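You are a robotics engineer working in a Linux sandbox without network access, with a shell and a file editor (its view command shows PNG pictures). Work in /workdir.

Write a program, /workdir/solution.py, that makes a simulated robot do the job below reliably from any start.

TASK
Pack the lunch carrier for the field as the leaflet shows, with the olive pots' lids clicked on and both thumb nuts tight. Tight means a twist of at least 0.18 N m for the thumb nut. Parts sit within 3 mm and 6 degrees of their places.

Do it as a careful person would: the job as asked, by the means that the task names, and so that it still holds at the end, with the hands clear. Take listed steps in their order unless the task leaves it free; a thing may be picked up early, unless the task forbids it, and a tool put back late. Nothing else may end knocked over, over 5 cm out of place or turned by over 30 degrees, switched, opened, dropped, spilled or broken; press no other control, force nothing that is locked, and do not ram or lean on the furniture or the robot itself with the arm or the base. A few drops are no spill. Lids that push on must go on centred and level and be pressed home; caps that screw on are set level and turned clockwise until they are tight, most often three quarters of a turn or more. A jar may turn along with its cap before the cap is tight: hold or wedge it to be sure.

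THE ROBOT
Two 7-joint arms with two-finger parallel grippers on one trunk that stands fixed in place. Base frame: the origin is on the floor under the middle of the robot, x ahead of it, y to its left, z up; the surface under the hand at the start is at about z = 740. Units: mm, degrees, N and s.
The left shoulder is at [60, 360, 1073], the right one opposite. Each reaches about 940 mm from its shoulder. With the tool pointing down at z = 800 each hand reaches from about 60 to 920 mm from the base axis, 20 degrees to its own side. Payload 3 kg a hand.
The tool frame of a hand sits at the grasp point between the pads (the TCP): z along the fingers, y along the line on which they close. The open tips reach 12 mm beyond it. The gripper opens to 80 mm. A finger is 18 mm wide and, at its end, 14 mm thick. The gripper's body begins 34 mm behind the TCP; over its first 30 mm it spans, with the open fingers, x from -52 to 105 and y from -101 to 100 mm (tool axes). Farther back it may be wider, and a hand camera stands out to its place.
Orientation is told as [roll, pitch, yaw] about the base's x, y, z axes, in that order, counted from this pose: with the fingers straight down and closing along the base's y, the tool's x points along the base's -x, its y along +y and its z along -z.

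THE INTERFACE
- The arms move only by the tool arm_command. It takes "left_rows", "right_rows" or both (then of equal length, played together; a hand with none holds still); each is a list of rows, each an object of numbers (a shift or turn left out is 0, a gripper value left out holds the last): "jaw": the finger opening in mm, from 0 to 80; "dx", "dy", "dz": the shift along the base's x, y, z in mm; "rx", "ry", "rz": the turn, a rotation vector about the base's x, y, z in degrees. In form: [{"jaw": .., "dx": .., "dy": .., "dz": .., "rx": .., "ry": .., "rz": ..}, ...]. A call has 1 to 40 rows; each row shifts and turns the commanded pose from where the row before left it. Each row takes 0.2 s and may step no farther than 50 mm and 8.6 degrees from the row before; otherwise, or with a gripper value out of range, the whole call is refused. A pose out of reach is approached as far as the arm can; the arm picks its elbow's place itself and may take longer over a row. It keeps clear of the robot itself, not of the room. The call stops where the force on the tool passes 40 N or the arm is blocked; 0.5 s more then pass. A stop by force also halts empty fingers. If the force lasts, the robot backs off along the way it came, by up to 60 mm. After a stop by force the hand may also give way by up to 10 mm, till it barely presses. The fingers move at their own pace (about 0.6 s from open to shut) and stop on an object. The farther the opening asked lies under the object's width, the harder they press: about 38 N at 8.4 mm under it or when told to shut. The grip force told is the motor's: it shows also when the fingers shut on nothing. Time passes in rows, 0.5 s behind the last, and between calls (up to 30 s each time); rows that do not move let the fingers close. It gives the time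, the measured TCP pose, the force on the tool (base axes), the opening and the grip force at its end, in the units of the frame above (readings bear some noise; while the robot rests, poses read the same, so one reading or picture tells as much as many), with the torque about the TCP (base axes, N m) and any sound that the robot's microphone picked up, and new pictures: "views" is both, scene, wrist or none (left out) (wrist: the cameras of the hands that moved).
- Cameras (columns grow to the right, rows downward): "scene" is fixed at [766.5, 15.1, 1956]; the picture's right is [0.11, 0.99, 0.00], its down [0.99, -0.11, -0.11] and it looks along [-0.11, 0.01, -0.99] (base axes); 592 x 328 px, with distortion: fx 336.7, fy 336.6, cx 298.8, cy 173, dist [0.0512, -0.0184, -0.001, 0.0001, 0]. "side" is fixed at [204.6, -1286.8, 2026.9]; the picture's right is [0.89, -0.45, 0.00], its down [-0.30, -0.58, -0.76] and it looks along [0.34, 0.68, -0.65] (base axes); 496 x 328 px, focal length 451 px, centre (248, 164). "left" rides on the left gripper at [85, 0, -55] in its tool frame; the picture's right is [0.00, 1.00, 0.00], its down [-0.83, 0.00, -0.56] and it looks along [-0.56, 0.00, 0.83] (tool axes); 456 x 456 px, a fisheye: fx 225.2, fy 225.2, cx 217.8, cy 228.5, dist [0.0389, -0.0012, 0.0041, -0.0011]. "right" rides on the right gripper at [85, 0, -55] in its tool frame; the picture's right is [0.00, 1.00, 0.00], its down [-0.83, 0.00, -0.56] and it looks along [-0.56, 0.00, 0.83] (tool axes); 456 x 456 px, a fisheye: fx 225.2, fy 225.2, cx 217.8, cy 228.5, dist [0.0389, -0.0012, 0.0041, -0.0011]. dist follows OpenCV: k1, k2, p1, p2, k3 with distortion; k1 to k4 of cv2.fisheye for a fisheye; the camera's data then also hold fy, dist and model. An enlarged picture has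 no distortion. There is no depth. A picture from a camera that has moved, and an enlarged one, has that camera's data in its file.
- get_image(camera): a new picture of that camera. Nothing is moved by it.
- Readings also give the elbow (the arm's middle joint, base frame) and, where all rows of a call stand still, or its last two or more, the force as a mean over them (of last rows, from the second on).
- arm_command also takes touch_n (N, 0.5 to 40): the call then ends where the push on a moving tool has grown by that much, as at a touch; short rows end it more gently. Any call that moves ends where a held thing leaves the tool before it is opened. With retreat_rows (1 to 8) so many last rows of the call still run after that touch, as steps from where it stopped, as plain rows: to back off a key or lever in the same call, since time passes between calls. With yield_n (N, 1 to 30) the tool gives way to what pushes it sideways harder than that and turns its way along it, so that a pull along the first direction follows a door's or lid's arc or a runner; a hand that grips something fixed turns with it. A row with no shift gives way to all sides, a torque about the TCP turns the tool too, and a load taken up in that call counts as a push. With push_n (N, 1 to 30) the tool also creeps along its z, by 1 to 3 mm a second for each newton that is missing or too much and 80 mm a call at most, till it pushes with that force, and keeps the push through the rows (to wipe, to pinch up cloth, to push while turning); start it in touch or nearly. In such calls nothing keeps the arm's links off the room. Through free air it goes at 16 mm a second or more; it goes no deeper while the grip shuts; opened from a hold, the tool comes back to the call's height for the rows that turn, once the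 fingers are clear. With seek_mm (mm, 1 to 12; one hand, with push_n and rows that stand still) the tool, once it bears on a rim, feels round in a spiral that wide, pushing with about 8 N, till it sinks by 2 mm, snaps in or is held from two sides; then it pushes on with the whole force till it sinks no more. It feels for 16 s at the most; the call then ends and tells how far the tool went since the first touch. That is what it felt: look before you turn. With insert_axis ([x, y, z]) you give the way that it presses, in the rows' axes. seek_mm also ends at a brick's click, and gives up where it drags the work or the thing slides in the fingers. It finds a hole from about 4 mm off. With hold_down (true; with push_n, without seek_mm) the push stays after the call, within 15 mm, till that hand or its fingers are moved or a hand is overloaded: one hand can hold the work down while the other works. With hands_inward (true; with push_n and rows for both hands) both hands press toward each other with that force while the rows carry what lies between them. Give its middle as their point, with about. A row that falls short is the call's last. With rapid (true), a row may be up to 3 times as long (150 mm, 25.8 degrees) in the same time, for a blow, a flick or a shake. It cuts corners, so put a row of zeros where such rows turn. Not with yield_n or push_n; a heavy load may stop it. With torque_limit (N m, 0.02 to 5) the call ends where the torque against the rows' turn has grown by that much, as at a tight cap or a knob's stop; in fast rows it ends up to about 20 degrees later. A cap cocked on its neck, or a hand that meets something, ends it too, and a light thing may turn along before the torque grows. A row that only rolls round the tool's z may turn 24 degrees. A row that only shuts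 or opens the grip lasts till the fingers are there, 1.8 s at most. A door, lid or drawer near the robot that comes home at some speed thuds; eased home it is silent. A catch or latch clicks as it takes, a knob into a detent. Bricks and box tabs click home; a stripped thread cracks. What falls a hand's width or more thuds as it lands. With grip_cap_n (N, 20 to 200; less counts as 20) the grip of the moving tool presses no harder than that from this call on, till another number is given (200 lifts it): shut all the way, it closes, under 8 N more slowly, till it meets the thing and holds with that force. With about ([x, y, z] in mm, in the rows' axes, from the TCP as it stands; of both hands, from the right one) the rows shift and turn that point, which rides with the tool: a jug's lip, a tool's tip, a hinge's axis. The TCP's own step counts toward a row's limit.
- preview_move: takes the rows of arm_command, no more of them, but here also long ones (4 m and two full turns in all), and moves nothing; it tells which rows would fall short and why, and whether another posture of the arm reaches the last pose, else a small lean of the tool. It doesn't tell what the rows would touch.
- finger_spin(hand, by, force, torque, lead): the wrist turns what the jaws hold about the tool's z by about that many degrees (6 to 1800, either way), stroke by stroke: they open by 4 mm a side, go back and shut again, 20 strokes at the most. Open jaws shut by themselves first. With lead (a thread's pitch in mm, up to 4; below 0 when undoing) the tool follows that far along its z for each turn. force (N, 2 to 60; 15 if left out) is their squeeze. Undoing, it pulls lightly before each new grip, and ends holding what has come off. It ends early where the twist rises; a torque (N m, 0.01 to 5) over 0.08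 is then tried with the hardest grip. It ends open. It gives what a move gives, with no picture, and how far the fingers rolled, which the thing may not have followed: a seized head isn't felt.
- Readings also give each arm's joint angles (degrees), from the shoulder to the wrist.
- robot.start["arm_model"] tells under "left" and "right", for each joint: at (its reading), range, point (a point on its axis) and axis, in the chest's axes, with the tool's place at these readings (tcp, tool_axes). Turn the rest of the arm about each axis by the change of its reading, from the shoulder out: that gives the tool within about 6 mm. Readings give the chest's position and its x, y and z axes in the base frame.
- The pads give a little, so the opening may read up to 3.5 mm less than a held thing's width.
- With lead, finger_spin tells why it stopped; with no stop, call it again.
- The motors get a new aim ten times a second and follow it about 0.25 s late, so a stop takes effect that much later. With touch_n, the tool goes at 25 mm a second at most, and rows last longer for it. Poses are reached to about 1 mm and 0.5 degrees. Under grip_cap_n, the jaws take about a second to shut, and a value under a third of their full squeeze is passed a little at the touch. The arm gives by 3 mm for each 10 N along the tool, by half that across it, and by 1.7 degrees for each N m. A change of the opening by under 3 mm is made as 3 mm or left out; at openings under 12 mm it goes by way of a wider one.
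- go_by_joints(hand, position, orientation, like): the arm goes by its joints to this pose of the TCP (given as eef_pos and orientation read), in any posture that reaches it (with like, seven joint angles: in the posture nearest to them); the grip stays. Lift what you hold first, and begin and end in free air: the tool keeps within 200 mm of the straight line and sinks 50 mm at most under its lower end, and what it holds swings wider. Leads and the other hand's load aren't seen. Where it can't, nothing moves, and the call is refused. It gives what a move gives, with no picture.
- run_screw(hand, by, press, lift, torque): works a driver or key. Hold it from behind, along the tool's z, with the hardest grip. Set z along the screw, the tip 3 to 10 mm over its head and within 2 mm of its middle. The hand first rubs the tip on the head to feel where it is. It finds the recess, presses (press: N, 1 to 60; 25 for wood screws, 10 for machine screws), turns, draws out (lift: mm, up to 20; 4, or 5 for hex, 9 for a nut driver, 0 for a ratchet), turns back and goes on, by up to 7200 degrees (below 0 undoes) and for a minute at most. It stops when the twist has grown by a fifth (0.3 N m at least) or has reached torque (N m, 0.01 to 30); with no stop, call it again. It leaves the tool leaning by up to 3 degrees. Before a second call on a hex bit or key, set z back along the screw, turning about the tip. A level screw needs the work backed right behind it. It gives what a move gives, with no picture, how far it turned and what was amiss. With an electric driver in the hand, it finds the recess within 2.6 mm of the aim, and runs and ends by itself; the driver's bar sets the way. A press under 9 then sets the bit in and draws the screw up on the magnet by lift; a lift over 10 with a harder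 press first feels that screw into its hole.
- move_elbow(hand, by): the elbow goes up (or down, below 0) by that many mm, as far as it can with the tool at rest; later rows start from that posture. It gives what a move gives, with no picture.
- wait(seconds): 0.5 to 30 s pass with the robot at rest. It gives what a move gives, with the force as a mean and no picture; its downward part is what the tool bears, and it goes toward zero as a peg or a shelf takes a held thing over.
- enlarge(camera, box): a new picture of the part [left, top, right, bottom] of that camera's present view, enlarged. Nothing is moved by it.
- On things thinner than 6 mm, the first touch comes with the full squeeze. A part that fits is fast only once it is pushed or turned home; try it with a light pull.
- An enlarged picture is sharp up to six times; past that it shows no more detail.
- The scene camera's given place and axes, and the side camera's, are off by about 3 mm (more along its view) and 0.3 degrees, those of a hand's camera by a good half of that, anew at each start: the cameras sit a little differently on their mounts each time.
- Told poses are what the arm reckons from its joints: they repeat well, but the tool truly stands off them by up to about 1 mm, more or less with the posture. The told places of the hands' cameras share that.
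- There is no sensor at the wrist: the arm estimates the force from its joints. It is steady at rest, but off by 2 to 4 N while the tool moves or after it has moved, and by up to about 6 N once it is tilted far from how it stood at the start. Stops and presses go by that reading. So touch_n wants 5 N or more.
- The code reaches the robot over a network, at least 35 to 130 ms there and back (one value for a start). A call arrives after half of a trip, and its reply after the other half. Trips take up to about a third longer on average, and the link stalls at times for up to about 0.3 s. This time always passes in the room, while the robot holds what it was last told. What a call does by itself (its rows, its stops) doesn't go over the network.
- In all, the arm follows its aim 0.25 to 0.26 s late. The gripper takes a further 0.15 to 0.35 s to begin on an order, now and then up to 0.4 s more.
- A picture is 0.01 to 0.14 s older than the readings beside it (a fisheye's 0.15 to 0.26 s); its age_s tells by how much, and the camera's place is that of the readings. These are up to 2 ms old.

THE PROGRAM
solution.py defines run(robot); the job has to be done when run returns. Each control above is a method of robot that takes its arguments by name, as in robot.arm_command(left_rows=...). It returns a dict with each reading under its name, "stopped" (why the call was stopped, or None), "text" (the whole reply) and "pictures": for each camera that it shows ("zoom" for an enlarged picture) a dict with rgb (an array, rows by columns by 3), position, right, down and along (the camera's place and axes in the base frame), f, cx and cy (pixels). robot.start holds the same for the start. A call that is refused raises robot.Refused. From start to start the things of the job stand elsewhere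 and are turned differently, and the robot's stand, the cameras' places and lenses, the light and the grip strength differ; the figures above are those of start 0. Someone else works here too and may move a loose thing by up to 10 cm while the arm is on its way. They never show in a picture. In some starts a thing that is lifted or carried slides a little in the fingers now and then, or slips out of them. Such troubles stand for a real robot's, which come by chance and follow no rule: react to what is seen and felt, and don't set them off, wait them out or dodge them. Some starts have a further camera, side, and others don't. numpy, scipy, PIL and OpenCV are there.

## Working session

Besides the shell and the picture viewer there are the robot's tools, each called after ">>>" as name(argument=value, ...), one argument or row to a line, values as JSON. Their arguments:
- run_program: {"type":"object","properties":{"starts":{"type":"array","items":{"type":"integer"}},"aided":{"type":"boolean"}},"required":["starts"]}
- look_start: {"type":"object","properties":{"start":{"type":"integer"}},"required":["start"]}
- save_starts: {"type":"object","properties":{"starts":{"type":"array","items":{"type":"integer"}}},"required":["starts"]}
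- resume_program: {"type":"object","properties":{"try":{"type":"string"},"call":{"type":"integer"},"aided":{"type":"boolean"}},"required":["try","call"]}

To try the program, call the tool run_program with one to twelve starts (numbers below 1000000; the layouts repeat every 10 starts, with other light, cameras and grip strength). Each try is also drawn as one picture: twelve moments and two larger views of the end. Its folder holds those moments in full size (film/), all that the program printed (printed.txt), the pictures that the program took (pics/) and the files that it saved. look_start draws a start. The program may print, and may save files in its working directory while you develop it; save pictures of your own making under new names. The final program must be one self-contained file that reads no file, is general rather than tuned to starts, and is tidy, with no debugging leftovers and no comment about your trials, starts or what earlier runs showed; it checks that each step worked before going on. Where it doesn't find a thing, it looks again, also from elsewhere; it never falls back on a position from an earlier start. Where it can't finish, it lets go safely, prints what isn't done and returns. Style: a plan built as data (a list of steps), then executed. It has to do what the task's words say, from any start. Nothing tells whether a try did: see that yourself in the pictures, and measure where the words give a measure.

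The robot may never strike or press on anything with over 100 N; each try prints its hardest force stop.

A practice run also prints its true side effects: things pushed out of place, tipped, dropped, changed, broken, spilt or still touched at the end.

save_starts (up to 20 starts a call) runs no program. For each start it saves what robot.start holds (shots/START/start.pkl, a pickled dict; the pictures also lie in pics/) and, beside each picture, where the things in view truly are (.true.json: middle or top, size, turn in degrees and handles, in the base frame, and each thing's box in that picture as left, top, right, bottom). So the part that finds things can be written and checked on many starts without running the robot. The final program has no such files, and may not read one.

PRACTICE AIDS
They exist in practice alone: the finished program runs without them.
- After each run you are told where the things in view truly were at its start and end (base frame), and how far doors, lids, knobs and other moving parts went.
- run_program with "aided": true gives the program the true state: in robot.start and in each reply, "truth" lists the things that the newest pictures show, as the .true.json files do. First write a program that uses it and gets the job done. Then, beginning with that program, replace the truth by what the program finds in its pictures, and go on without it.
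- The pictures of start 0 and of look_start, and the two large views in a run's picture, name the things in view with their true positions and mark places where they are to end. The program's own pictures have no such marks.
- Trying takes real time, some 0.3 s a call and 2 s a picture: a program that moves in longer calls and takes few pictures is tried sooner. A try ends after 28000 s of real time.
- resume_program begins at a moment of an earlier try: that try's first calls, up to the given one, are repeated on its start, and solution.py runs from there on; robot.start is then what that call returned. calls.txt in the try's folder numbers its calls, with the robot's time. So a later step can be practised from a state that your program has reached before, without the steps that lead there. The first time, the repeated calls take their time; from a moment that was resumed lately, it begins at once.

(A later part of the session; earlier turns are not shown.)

View /workdir/tmp/a.png

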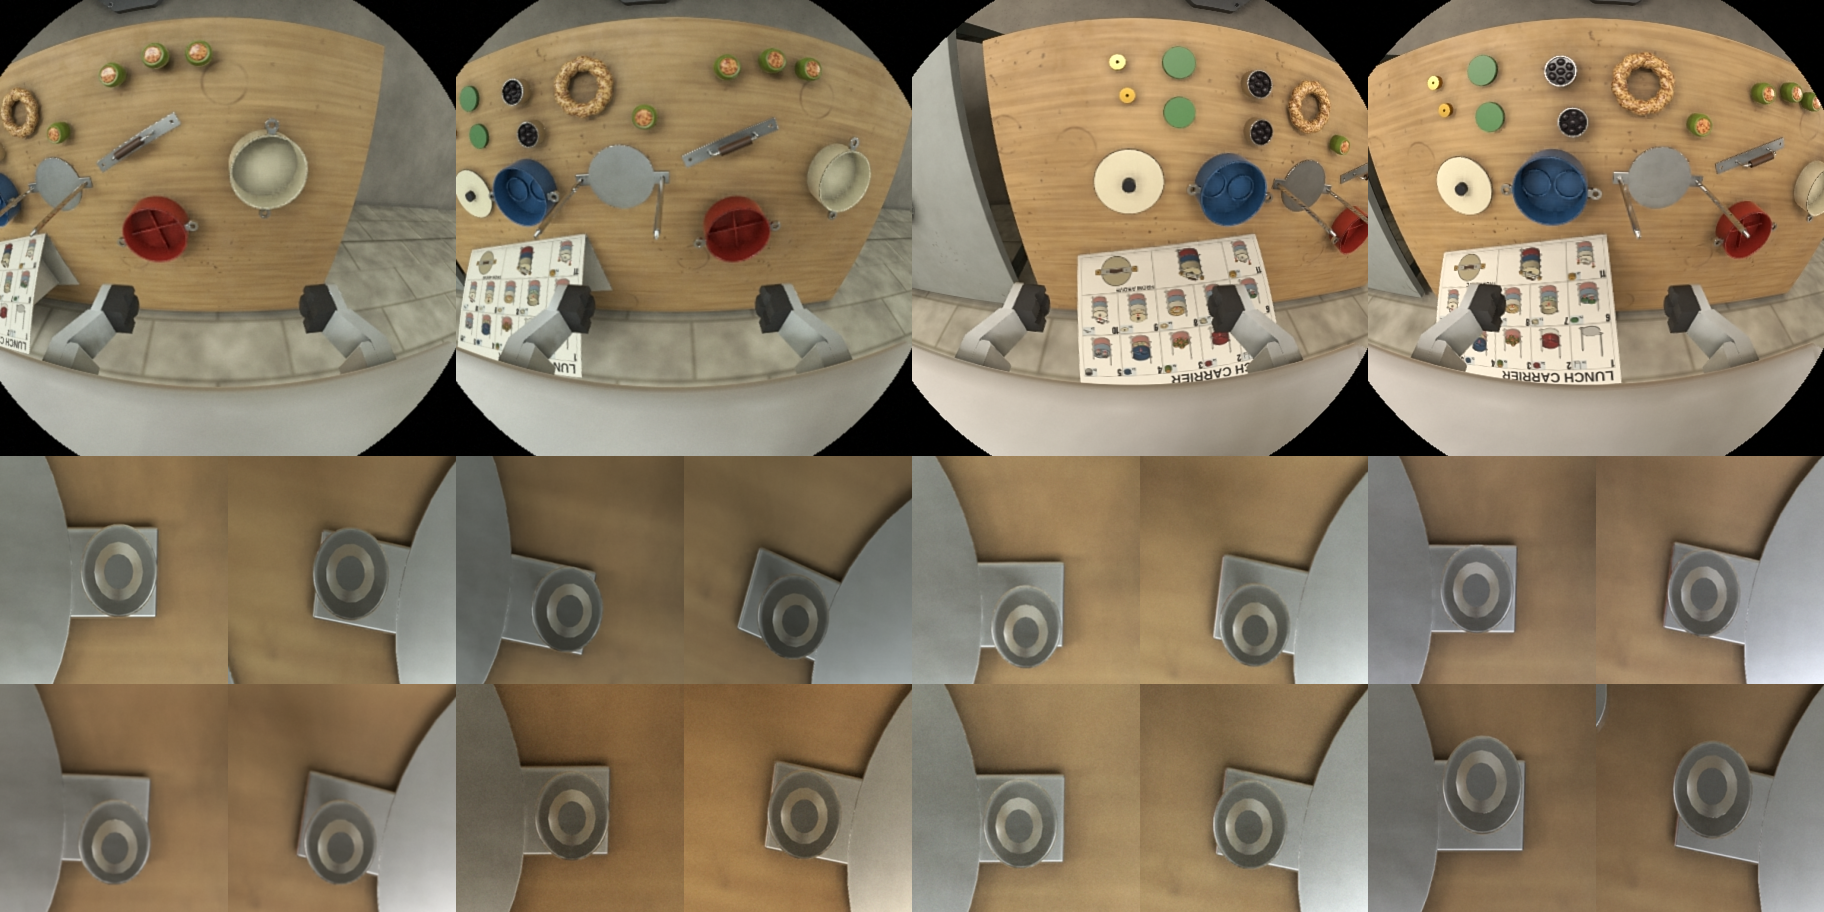

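```bash
cd /workdir; cat > dev/see.py <<'E'
import numpy as np, cv2
from scipy.spatial.transform import Rotation as Rot
np.set_printoptions(precision=2, suppress=True, linewidth=200)
UP = np.array([0, 0, 1.0])
def unit(deg):
    a = np.radians(deg)
    return np.stack([np.cos(a), np.sin(a), 0*a], -1)
def bearing(v): return np.degrees(np.arctan2(v[..., 1], v[..., 0]))
def wrap(a, period=360): return (a + period/2) % period - period/2
def turn(v): return Rot.from_rotvec(v, degrees=True).as_matrix()
def at(p, z): return np.array([p[0], p[1], z], float)
class Picture:
    def __init__(self, data, mount=np.zeros(6)):
        self.data = data
        axes = Rot.from_matrix(np.array([data[k] for k in ("right", "down", "along")]).T).as_matrix()
        self.eye = data["position"] + axes @ mount[:3]
        self.axes = axes @ turn(mount[3:])
        self.rgb = data["rgb"]
    def project(self, points):
        q = (points - self.eye) @ self.axes
        d = self.data
        if d.get("model") == "fisheye":
            r = np.hypot(q[..., 0], q[..., 1]) + 1e-9
            t = np.arctan2(r, q[..., 2])
            scale = t * np.polyval([*d["dist"][::-1], 1], t * t) / r
        else:
            scale = 1 / np.maximum(q[..., 2], 1)
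        return q[..., :2] * scale[..., None] * [d["f"], d.get("fy", d["f"])] + [d["cx"], d["cy"]]
    def sample(self, points):
        uv = self.project(points).astype(np.float32)
        return cv2.remap(self.rgb, uv[..., 0], uv[..., 1], cv2.INTER_LINEAR)
E
cat > dev/t.py <<'E'
import sys; sys.path.insert(0,'/workdir/dev')
from see import *; from data import *
from collections import defaultdict
S=defaultdict(list)
spec={'carrier frame':[('plate',0,55,4)],'red lunch tin':[('red',0,45,30)],'blue lunch tin':[('blue',0,45,30)],'cream lunch tin':[('cream',0,45,30)],'stuffed pepper':[('pepper',16,19,33),('fill',0,10,38)],'olive pot':[('pot',0,19,28)],'olive pot lid':[('lid',0,22,10)],'sesame bread ring':[('bread',34,46,22),('hole',0,18,5)],'carrier lid':[('cover',25,58,10),('knob',0,9,22)],'thumb nut':[('nut',5.5,10,13)]}
for n in range(10):
    for e in log(f'018_start{n}'):
        if e['tag']!='survey': continue
        P=Picture(e['pic'])
        g=np.stack(np.meshgrid(np.arange(-80,250,4.),np.arange(-150,150,4.),[0]),-1)[:,:,0]+at(P.eye,740)
        l=np.log(P.sample(g).reshape(-1,3)+6.); wood=np.median(l,0)
        def add(k,pts):
            l=np.log(P.sample(pts[None]).reshape(-1,3)+6.)-wood
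            S[k].append(np.c_[l.mean(1),l[:,0]-l[:,1],l[:,1]-l[:,2]])
        S['woodabs'].append(np.array([[wood.mean(),wood[0]-wood[1],wood[1]-wood[2]]]))
        add('all',g.reshape(-1,3)[::7])
        for o in e['things']:
            c=at(o['centre'],740)
            if abs(c[1]-P.eye[1])>170: continue
            for k,r0,r1,h in spec.get(o['name'],[]):
                add(k,c+h*UP+unit(np.random.rand(200)*360)*np.random.uniform(r0,r1,200)[:,None])
            if o['name']=='carrier handle':
                t=np.random.uniform(55,72,200)*np.random.choice([-1,1],200)
                add('bar',c+4*UP+t[:,None]*unit(o['yaw'])+np.random.uniform(-8,8,200)[:,None]*unit(o['yaw']+90))
                add('roller',c+38*UP+np.random.uniform(-22,22,200)[:,None]*unit(o['yaw'])+np.random.uniform(-3,3,200)[:,None]*unit(o['yaw']+90))
for k,v in S.items():
    a=np.concatenate(v); m=np.array([np.median(x,0) for x in v])
    print(f'{k:8s}', *[f'{nm} {np.percentile(a[:,i],[10,50,90])} obj {m[:,i].min():.2f}..{m[:,i].max():.2f} |' for i,nm in enumerate(('L','rg','gb'))])
E
python3 dev/t.py
```

```text
woodabs  L [4.69 4.87 5.02] obj 4.62..5.07 | rg [0.11 0.15 0.21] obj 0.10..0.24 | gb [0.26 0.33 0.39] obj 0.19..0.44 |
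all      L [-0.51  0.    0.17] obj -0.02..0.02 | rg [-0.14  0.02  0.08] obj -0.02..0.06 | gb [-0.23  0.    0.06] obj -0.02..0.06 |
red      L [-1.3  -1.01 -0.74] obj -1.20..-0.83 | rg [0.7  0.85 1.02] obj 0.76..0.94 | gb [-0.22 -0.16 -0.09] obj -0.19..-0.13 |
pepper   L [-0.56 -0.23 -0.02] obj -0.37..-0.02 | rg [-0.26 -0.16 -0.04] obj -0.23..-0.08 | gb [0.07 0.28 0.52] obj 0.06..0.38 |
fill     L [-0.06  0.12  0.44] obj -0.05..0.51 | rg [0.02 0.17 0.26] obj 0.01..0.27 | gb [-0.18  0.06  0.15] obj -0.18..0.14 |
cream    L [-0.03  0.19  0.3 ] obj 0.09..0.25 | rg [-0.14 -0.13 -0.11] obj -0.14..-0.12 | gb [-0.17 -0.15 -0.13] obj -0.17..-0.14 |
bar      L [-0.05  0.11  0.34] obj -0.12..0.25 | rg [-0.17 -0.15 -0.12] obj -0.17..-0.13 | gb [-0.32 -0.3  -0.27] obj -0.33..-0.27 |
roller   L [-0.92 -0.54 -0.34] obj -0.89..-0.40 | rg [0.02 0.06 0.11] obj 0.03..0.09 | gb [-0.22 -0.17 -0.08] obj -0.20..-0.11 |
plate    L [0.02 0.1  0.16] obj -0.14..0.16 | rg [-0.17 -0.13 -0.11] obj -0.18..-0.10 | gb [-0.3  -0.23 -0.16] obj -0.30..-0.14 |
bread    L [-0.05  0.16  0.33] obj 0.11..0.21 | rg [0.04 0.08 0.14] obj 0.03..0.11 | gb [-0.01  0.1   0.19] obj 0.03..0.17 |
hole     L [-0.22 -0.12 -0.05] obj -0.17..-0.04 | rg [0.02 0.06 0.08] obj -0.00..0.09 | gb [-0.05  0.01  0.04] obj -0.06..0.06 |
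cover    L [0.31 0.35 0.39] obj 0.32..0.37 | rg [-0.14 -0.13 -0.12] obj -0.14..-0.13 | gb [-0.18 -0.17 -0.16] obj -0.18..-0.16 |
knob     L [-1.05 -0.95 -0.84] obj -1.03..-0.86 | rg [-0.2  -0.18 -0.15] obj -0.20..-0.16 | gb [-0.37 -0.33 -0.25] obj -0.38..-0.32 |
lid      L [-0.24 -0.1   0.11] obj -0.27..0.19 | rg [-0.53 -0.45 -0.37] obj -0.54..-0.35 | gb [-0.02  0.05  0.11] obj -0.04..0.15 |
nut      L [-0.17  0.29  0.44] obj -0.21..0.48 | rg [-0.18 -0.09  0.05] obj -0.20..0.06 | gb [0.08 0.22 0.47] obj 0.03..0.47 |
blue     L [-0.82 -0.61 -0.46] obj -0.67..-0.56 | rg [-0.66 -0.54 -0.48] obj -0.67..-0.52 | gb [-0.63 -0.6  -0.56] obj -0.62..-0.58 |
pot      L [-1.38 -0.93 -0.3 ] obj -1.43..-0.30 | rg [-0.14 -0.09 -0.03] obj -0.18..-0.04 | gb [-0.33 -0.28 -0.24] obj -0.34..-0.24 |
```

```bash
cd /workdir; cat >> dev/see.py <<'E'
CELL = 2.0
def tones(rgb):
    r, g, b = np.moveaxis(np.log(rgb.astype(np.float32) + 6), -1, 0)
    return np.stack([(r + g + b) / 3, r - g, g - b])
def above(x, low, high): return np.clip((x - low) / (high - low), 0, 1)
def colour_maps(tone):
    light, rg, gb = tone
    cool = above(-rg - gb, 0.1, 0.25) * above(-gb, 0.02, 0.1)
    rough = cv2.blur(abs(light - cv2.blur(light, (3, 3))), (3, 3))
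    return {"red": above(rg, 0.3, 0.55), "blue": above(-rg, 0.2, 0.35) * above(-gb, 0.3, 0.45),
            "green": above(-rg, 0.22, 0.32) * above(gb, -0.2, -0.1), "yellow": above(gb - rg, 0.08, 0.22),
            "cool": cool, "pale": cool * above(light, -0.6, -0.3), "dark": above(-light, 0.15, 0.45),
            "crust": above(rough, 0.012, 0.03) * above(cv2.blur(rg + gb, (3, 3)), -0.05, 0.08)}
MARKS = {
    "frame": (4, [("pale", 0, 60, 0.5), ("pale", 0, 10, 0.5), ("pale", 68, 76, -1)]),
    "red": (45, [("red", 0, 62, 1), ("red", 72, 80, -1)]),
    "blue": (45, [("blue", 0, 62, 1), ("blue", 72, 80, -1)]),
    "cream": (50, [("pale", 54, 64, 0.6), ("pale", 0, 20, 0.4), ("pale", 72, 80, -1)]),
    "cover": (12, [("pale", 25, 62, 0.6), ("dark", 0, 9, 0.4), ("pale", 70, 78, -1)]),
    "pepper": (32, [("yellow", 15, 20, 1), ("yellow", 0, 9, -0.7), ("yellow", 25, 29, -0.7)]),
    "pot": (26, [("cool", 0, 22, 0.6), ("dark", 0, 20, 0.4), ("cool", 28, 34, -1)]),
    "pot lid": (8, [("green", 0, 26, 1), ("green", 31, 35, -0.7)]),
    "bread": (18, [("crust", 32, 49, 1), ("crust", 0, 20, -0.7), ("crust", 58, 64, -0.7)]),
    "nut": (11, [("yellow", 4, 12, 1), ("yellow", 17, 23, -1.5), ("dark", 4, 12, -0.3)]),
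    "handle": (5, [])}
def mean_over(image, mask): return cv2.filter2D(image, -1, mask.astype(np.float32) / mask.sum())
def spot(picture, wood, kind, foot, around, reach):
    height, marks = MARKS[kind]
    steps = np.arange(-reach - 100, reach + 101, CELL)
    cells = np.stack(np.broadcast_arrays(around[0] + steps[:, None], around[1] + steps, foot + height), -1)
    maps = colour_maps(tones(picture.sample(cells)) - wood[:, None, None])
    x, y = np.meshgrid(*[np.arange(-100, 101, CELL)] * 2, indexing="ij")
    yaws = np.arange(0, 180, 5.0)
    if kind == "handle":
        scores = []
        for c, s, _ in unit(yaws):
            along, across = abs(x * c + y * s), abs(y * c - x * s)
            scores.append(mean_over(maps["cool"], (along > 45) & (along < 90) & (across < 11))
                          - 1.3 * mean_over(maps["cool"], (along < 100) & (across < 24) & ((along > 94) | (across > 16))))
        score = np.max(scores, 0)
    else:
        r = np.hypot(x, y)
        score = sum(w * mean_over(maps[colour], (r >= inner) & (r <= outer)) for colour, inner, outer, w in marks)
    peaks = (score == cv2.dilate(score, np.ones((13, 13)))) & (score > 0.2) & (np.linalg.norm(cells[..., :2] - around[:2], axis=-1) < reach)
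    found = []
    for i, j in np.argwhere(peaks):
        p, yaw = at(cells[i, j], foot), 0.0
        if kind == "handle":
            yaw = yaws[np.argmax([s[i, j] for s in scores])]
        elif kind in ("frame", "red", "blue", "cream"):
            ears = p + height * UP + unit(yaws)[:, None] * np.r_[-88:-73, 74:89][:, None]
            yaw = yaws[cv2.blur(colour_maps(tones(picture.sample(ears)) - wood[:, None, None])["pale"].mean(1)[np.r_[-1, :36, 0]], (1, 3))[1:-1].argmax()]
        found.append((score[i, j], p, yaw))
    return sorted(found, key=lambda f: -f[0])
def wood_tone(picture):
    steps = np.arange(-90, 91, 3.0)
    cells = np.stack(np.broadcast_arrays(picture.eye[0] + 60 + 1.5*steps[:, None], picture.eye[1] + 1.5*steps, 740.0), -1)
    return np.median(tones(picture.sample(cells)), axis=(1, 2))
NAMES = {"carrier frame":"frame","red lunch tin":"red","blue lunch tin":"blue","cream lunch tin":"cream","stuffed pepper":"pepper","olive pot":"pot","olive pot lid":"pot lid","sesame bread ring":"bread","carrier lid":"cover","carrier handle":"handle","thumb nut":"nut"}
E
cat > dev/t.py <<'E'
import sys,time; sys.path.insert(0,'/workdir/dev')
from see import *; from data import *
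from collections import defaultdict
good=defaultdict(list); bad=defaultdict(list); t0=time.time()
for n in range(10):
    L=log(f'018_start{n}')
    for e in L:
        if e['tag']!='survey': continue
        P=Picture(e['pic']); wood=wood_tone(P); C=at(P.eye,740)+[80,0,0]
        T=[(NAMES.get(o['name']),at(o['centre'],740),o['yaw']) for o in e['things']]
        for k in MARKS:
            F=spot(P,wood,k,740,C,280); used=set()
            for kk,p,yaw in T:
                if kk!=k or abs(p[1]-C[1])>135: continue
                m=[f for f in F if np.linalg.norm(f[1]-p)<15]
                good[k].append((m[0][0],np.linalg.norm(m[0][1]-p),abs(wrap(m[0][2]-yaw,180))) if m else (0,99,0))
            for f in F:
                if not any(kk==k and np.linalg.norm(f[1]-p)<25 for kk,p,_ in T):
                    near=min(T,key=lambda t:np.linalg.norm(f[1]-t[1])); bad[k].append((round(float(f[0]),2),n,near[0],int(np.linalg.norm(f[1]-near[1]))))
print(time.time()-t0)
for k in MARKS:
    g=np.array(good[k]); print(f'{k:8s} n={len(g)} score {np.sort(g[:,0])[:3]} med {np.median(g[:,0]):.2f} err {g[:,1].max():.1f} yaw {g[:,2].max():.0f} bad', sorted(bad[k])[::-1][:4])
E
python3 dev/t.py
```

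```text
26.182143926620483
frame    n=10 score [0.87 0.87 0.87] med 0.87 err 5.1 yaw 3 bad [(0.6, 3, 'cover', 5), (0.58, 9, 'handle', 27), (0.58, 8, 'handle', 34), (0.58, 7, 'handle', 44)]
red      n=12 score [0.79 0.79 0.82] med 0.91 err 6.3 yaw 2 bad []
blue     n=10 score [0.99 0.99 1.  ] med 1.00 err 4.1 yaw 2 bad []
cream    n=10 score [0.86 0.87 0.88] med 0.91 err 7.2 yaw 2 bad [(0.67, 7, 'frame', 25), (0.66, 9, 'frame', 32), (0.66, 6, 'frame', 23), (0.66, 5, 'frame', 24)]
cover    n=10 score [1. 1. 1.] med 1.00 err 7.5 yaw 89 bad [(0.51, 9, 'blue', 29), (0.5, 8, 'frame', 5), (0.5, 7, 'frame', 6), (0.5, 4, 'frame', 8)]
pepper   n=40 score [0.9  0.92 0.93] med 0.97 err 4.1 yaw 88 bad [(0.27, 0, 'pepper', 33), (0.22, 9, 'blue', 45), (0.21, 9, 'blue', 36), (0.2, 2, 'pepper', 31)]
pot      n=20 score [0.84 0.84 0.85] med 0.97 err 4.2 yaw 89 bad [(0.49, 8, 'red', 67), (0.49, 4, 'red', 69), (0.48, 9, 'red', 70), (0.48, 7, 'red', 79)]
pot lid  n=20 score [0.97 0.97 0.98] med 0.99 err 4.6 yaw 90 bad [(0.21, 9, 'pepper', 10), (0.21, 9, 'pepper', 10), (0.21, 9, 'pepper', 10), (0.21, 9, 'pepper', 10)]
bread    n=10 score [0.59 0.7  0.72] med 0.86 err 7.8 yaw 86 bad [(0.36, 8, 'red', 46), (0.32, 4, 'red', 53), (0.32, 0, 'red', 44), (0.31, 6, 'pepper', 37)]
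nut      n=10 score [0.86 0.92 0.98] med 0.99 err 4.4 yaw 88 bad [(1.0, 6, 'pot lid', 70), (1.0, 6, 'pot lid', 68), (1.0, 0, 'nut', 57), (0.99, 5, 'nut', 57)]
handle   n=10 score [0.95 0.97 0.98] med 1.00 err 3.9 yaw 2 bad [(0.63, 0, 'handle', 82), (0.6, 0, 'handle', 81), (0.6, 0, 'frame', 96), (0.58, 0, 'frame', 86)]
```

```bash
cd /workdir && ls -la . dev tmp | head -120 && cat dev/core1.py
```

```text
.:
total 48
drwxr-xr-x  8 agent agent  4096 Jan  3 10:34 .
drwxr-xr-x 22 root  root   4096 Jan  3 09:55 ..
drwxr-xr-x  2 agent agent  4096 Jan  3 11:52 dev
drwxr-xr-x  2 agent agent  4096 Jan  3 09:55 pics
drwxr-xr-x 30 agent agent  4096 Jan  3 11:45 runs
drwxr-xr-x 22 agent agent  4096 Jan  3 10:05 shots
-rw-r--r--  1 agent agent 14429 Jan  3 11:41 solution.py
drwxr-xr-x  3 agent agent  4096 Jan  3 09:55 start0
drwxr-xr-x  2 agent agent  4096 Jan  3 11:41 tmp

dev:
total 76
drwxr-xr-x 2 agent agent 4096 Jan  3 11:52 .
drwxr-xr-x 8 agent agent 4096 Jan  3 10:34 ..
-rw-r--r-- 1 agent agent 6438 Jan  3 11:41 aid.py
-rw-r--r-- 1 agent agent 2985 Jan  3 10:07 base0.py
-rw-r--r-- 1 agent agent 4111 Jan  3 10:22 base1.py
-rw-r--r-- 1 agent agent 2655 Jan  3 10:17 cal0.py
-rw-r--r-- 1 agent agent 6233 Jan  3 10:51 core1.py
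-rw-r--r-- 1 agent agent  623 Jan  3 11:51 data.py
-rw-r--r-- 1 agent agent 1172 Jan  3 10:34 fake.py
-rw-r--r-- 1 agent agent  945 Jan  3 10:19 geo.py
-rw-r--r-- 1 agent agent  679 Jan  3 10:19 geo2.py
-rw-r--r-- 1 agent agent  828 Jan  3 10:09 mont.py
-rw-r--r-- 1 agent agent 5409 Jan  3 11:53 see.py
-rw-r--r-- 1 agent agent 1269 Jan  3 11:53 t.py
-rw-r--r-- 1 agent agent 1510 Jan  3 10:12 util.py

tmp:
total 20976
drwxr-xr-x 2 agent agent     4096 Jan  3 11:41 .
drwxr-xr-x 8 agent agent     4096 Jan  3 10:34 ..
-rw-r--r-- 1 agent agent  2105468 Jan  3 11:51 a.png
-rw-r--r-- 1 agent agent  1339768 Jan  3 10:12 b.png
-rw-r--r-- 1 agent agent  2426425 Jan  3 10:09 c.png
-rw-r--r-- 1 agent agent 12531830 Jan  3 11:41 log.pkl
-rw-r--r-- 1 agent agent  3053484 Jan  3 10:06 scenes.png
import numpy as np, cv2, json
from scipy.spatial.transform import Rotation as Rot
np.set_printoptions(precision=1, suppress=True, linewidth=200)
DOWN = np.diag([-1.0, 1.0, -1.0])
UP = np.array([0, 0, 1.0])
TABLE = 740.0
def unit(deg):
    a = np.radians(deg)
    return np.stack([np.cos(a), np.sin(a), 0*a], -1)
def bearing(v): return np.degrees(np.arctan2(v[..., 1], v[..., 0]))
def wrap(a, period=360): return (a + period/2) % period - period/2
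def turn(v):
    return Rot.from_rotvec(v, degrees=True).as_matrix()
def attitude(yaw, pitch=0.0):
    yaw, pitch = np.broadcast_arrays(yaw, pitch)
    return Rot.from_euler("ZY", np.stack([yaw, pitch], -1), degrees=True).as_matrix() @ DOWN
def project(cam, P):
    P = np.atleast_2d(np.asarray(P, float)) - cam["position"]
    x, y, z = P @ cam["right"], P @ cam["down"], P @ cam["along"]
    r = np.hypot(x, y) + 1e-9
    t = np.arctan2(r, z); k = cam["dist"]
    s = t * (1 + k[0]*t**2 + k[1]*t**4 + k[2]*t**6 + k[3]*t**8) / r
    return np.stack([cam["f"]*x*s+cam["cx"], cam["f"]*y*s+cam["cy"]], -1)
def outside(*d):
    d = np.stack(np.broadcast_arrays(*d))
    return np.linalg.norm(np.maximum(d, 0), axis=0) + np.minimum(d.max(0), 0)
def hand_distance(q, gap, sign):
    x, y, z = q[..., 0], q[..., 1], q[..., 2]
    ax, ay = abs(x), abs(y)
    flare = np.clip((-5 - z) / 17, 0, 1)
    return np.min([
        outside(ax - 9 - 1.5*flare, np.maximum(gap/2 - ay, ay - gap/2 - 14 - 11.5*flare), z - 12),
        outside(ax - 20 - 12*np.clip((-34 - z)/40, 0, 1), ay - 101, z + 34),
        outside(abs(x + 40) - 12, ay - 18, z + 43),
        outside(abs(x - 60) - 45, ay - 13, z + 48),
        outside(np.hypot(x, y) - 46, z + 106),
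        outside(ax - 35, abs(y - 45*sign) - 47, z + 108)], axis=0)
def ring(c, r, heights, step=3.0):
    pts = unit(np.linspace(0, 360, max(6, int(2*np.pi*r/step)), endpoint=False)) * r + c
    return np.concatenate([pts + h*UP for h in heights])
class Arm:
    def __init__(s, robot, side):
        s.robot, s.side, s.sign = robot, side, 1 if side == "left" else -1
        s.shoulder = np.array([60, 360*s.sign, 1073.0])
        s.take(robot.start); s.aim = (s.p, s.R)
    def take(s, r):
        s.last = r
        s.p = np.array(r[s.side+"_eef_pos"], float)
        s.R = Rot.from_euler("xyz", r[s.side+"_orientation"], degrees=True).as_matrix() @ DOWN
        s.gap = r[s.side+"_finger_gap"]; s.F = np.array(r[s.side+"_wrist_force"]); s.T=np.array(r[s.side+"_ft_torque"])
        return r
    def slack(s, p, R):
        z = R[..., 2]
        v = p - 207*z - s.shoulder
        a = (v*z).sum(-1)
        return 719.4 - np.hypot(a, np.sqrt((v*v).sum(-1) - a*a) - 88)
    def twist(s, p, R):
        return s.sign * wrap(bearing(R[..., 1]) - 90 - bearing(p - s.shoulder) + 45*s.sign)
    def split(s, p, R):
        ax = np.cross(-UP, R[:, 2]); n = np.linalg.norm(ax)
        tilt = ax / max(n, 1e-9) * np.degrees(np.arctan2(n, -R[2, 2]))
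        M = turn(-tilt) @ R @ DOWN
        mid = bearing(p - s.shoulder) - 45*s.sign
        return wrap(bearing(M[:, 0]) - mid) + mid, tilt
    def rows(s, rows, **k):
        return s.take(s.robot.arm_command(**{s.side+"_rows": rows}, **k))
    def go(s, p=None, R=None, jaw=None, step=40, hold=0, **k):
        p0, R0 = s.aim
        p = p0 if p is None else np.array(p, float); R = R0 if R is None else R
        if s.slack(p, R) < 3: print("!! slack", s.slack(p, R))
        (y0, t0), (y1, t1) = s.split(p0, R0), s.split(p, R)
        n = max(1, int(np.ceil(max(np.linalg.norm(p-p0)/step, np.hypot(y1-y0, np.linalg.norm(t1-t0))/8))))
        rows, prev = [], R0
        for i in range(1, n+1):
            Ri = turn(t0+(t1-t0)*i/n) @ turn((y0+(y1-y0)*i/n)*UP) @ DOWN
            w = Rot.from_matrix(Ri @ prev.T).as_rotvec(degrees=True); prev = Ri
            row = dict(zip(("dx","dy","dz","rx","ry","rz"), map(float, np.r_[(p-p0)/n, w])))
            if jaw is not None: row["jaw"] = float(jaw)
            rows.append(row)
        rows += [{"dx":0.0}]*hold
        s.aim = (p, R)
        while rows:
            r = s.rows(rows[:40], **k); rows=rows[40:]
            if r["stopped"]:
                print("STOP", r["stopped"][:110])
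                d = p - p0
                s.aim = (p0 + d*np.clip((s.p-p0)@d/max(d@d,1e-9),0,1), R) if "row's line" in r["stopped"] else (s.p, s.R)
                break
        if np.linalg.norm(s.p-s.aim[0])>2.5: print("off aim", s.p-s.aim[0])
        return r
    def settle(s):
        for _ in range(3):
            d = s.aim[0] - s.p
            if np.hypot(*d[:2]) < 0.35: break
            s.rows([dict(dx=float(d[0]), dy=float(d[1])), {"dx": 0.0}])
    def sync(s): s.aim = (s.p, s.R)
    def jaw(s, v, **k): return s.rows([{"jaw": float(v)}], **k)
    def by(s, d, **k): return s.go(s.aim[0]+np.array(d,float), **k)
    def show(s, t):
        extra=[l[:200] for l in s.last["text"].split("\n") if not l.startswith(("left","right","chest","clock","stopped","truth","stops"))]
        print(f"{t:10s}", s.p, s.last[s.side+"_orientation"], "F", s.F, "T", list(s.last[s.side+"_ft_torque"]), "gap", s.gap, s.last[s.side+"_finger_force"], "t", s.last["clock"], extra or "")
    def cam(s):
        return dict(f=225.2, cx=217.8, cy=228.5, dist=[0.0389,-0.0012,0.0041,-0.0011], position=s.p + s.R @ [85,0,-55], right=s.R @ [0,1,0], down=s.R @ [-0.826,0,-0.5636], along=s.R @ [-0.5636,0,0.826])
    def zoom(s, P, half):
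        c = s.cam(); u = project(c, P)[0]
        h = max(38, half*225/np.linalg.norm(np.array(P)-c["position"]))
        b = [int(u[0]-h), int(u[1]-h), int(u[0]+h), int(u[1]+h)]
        b = [max(b[0],0),max(b[1],0),min(b[2],456),min(b[3],456)]
        return s.robot.enlarge(camera=s.side, box=b)["pictures"]["zoom"]
    def view(s, P, dist, R, **k):
        return s.go(np.array(P) - dist*(R @ [-0.5636,0,0.826]) - R @ [85,0,-55], R, hold=3, **k)
    def rate(s, p, R, gap, pts, cap=5.0):
        pts = pts[np.linalg.norm(pts[:, :2] - p[:, :2].mean(0), axis=1) < 190]
        ok = np.minimum(s.slack(p, R) - 6, 150 - abs(s.twist(p, R)))
        out = np.where(ok > 0, cap, -99.0)
        for i in np.flatnonzero(ok > 0):
            out[i] = min(out[i], hand_distance((pts - p[i]) @ R[i], gap, s.sign).min(initial=cap))
        return out
```

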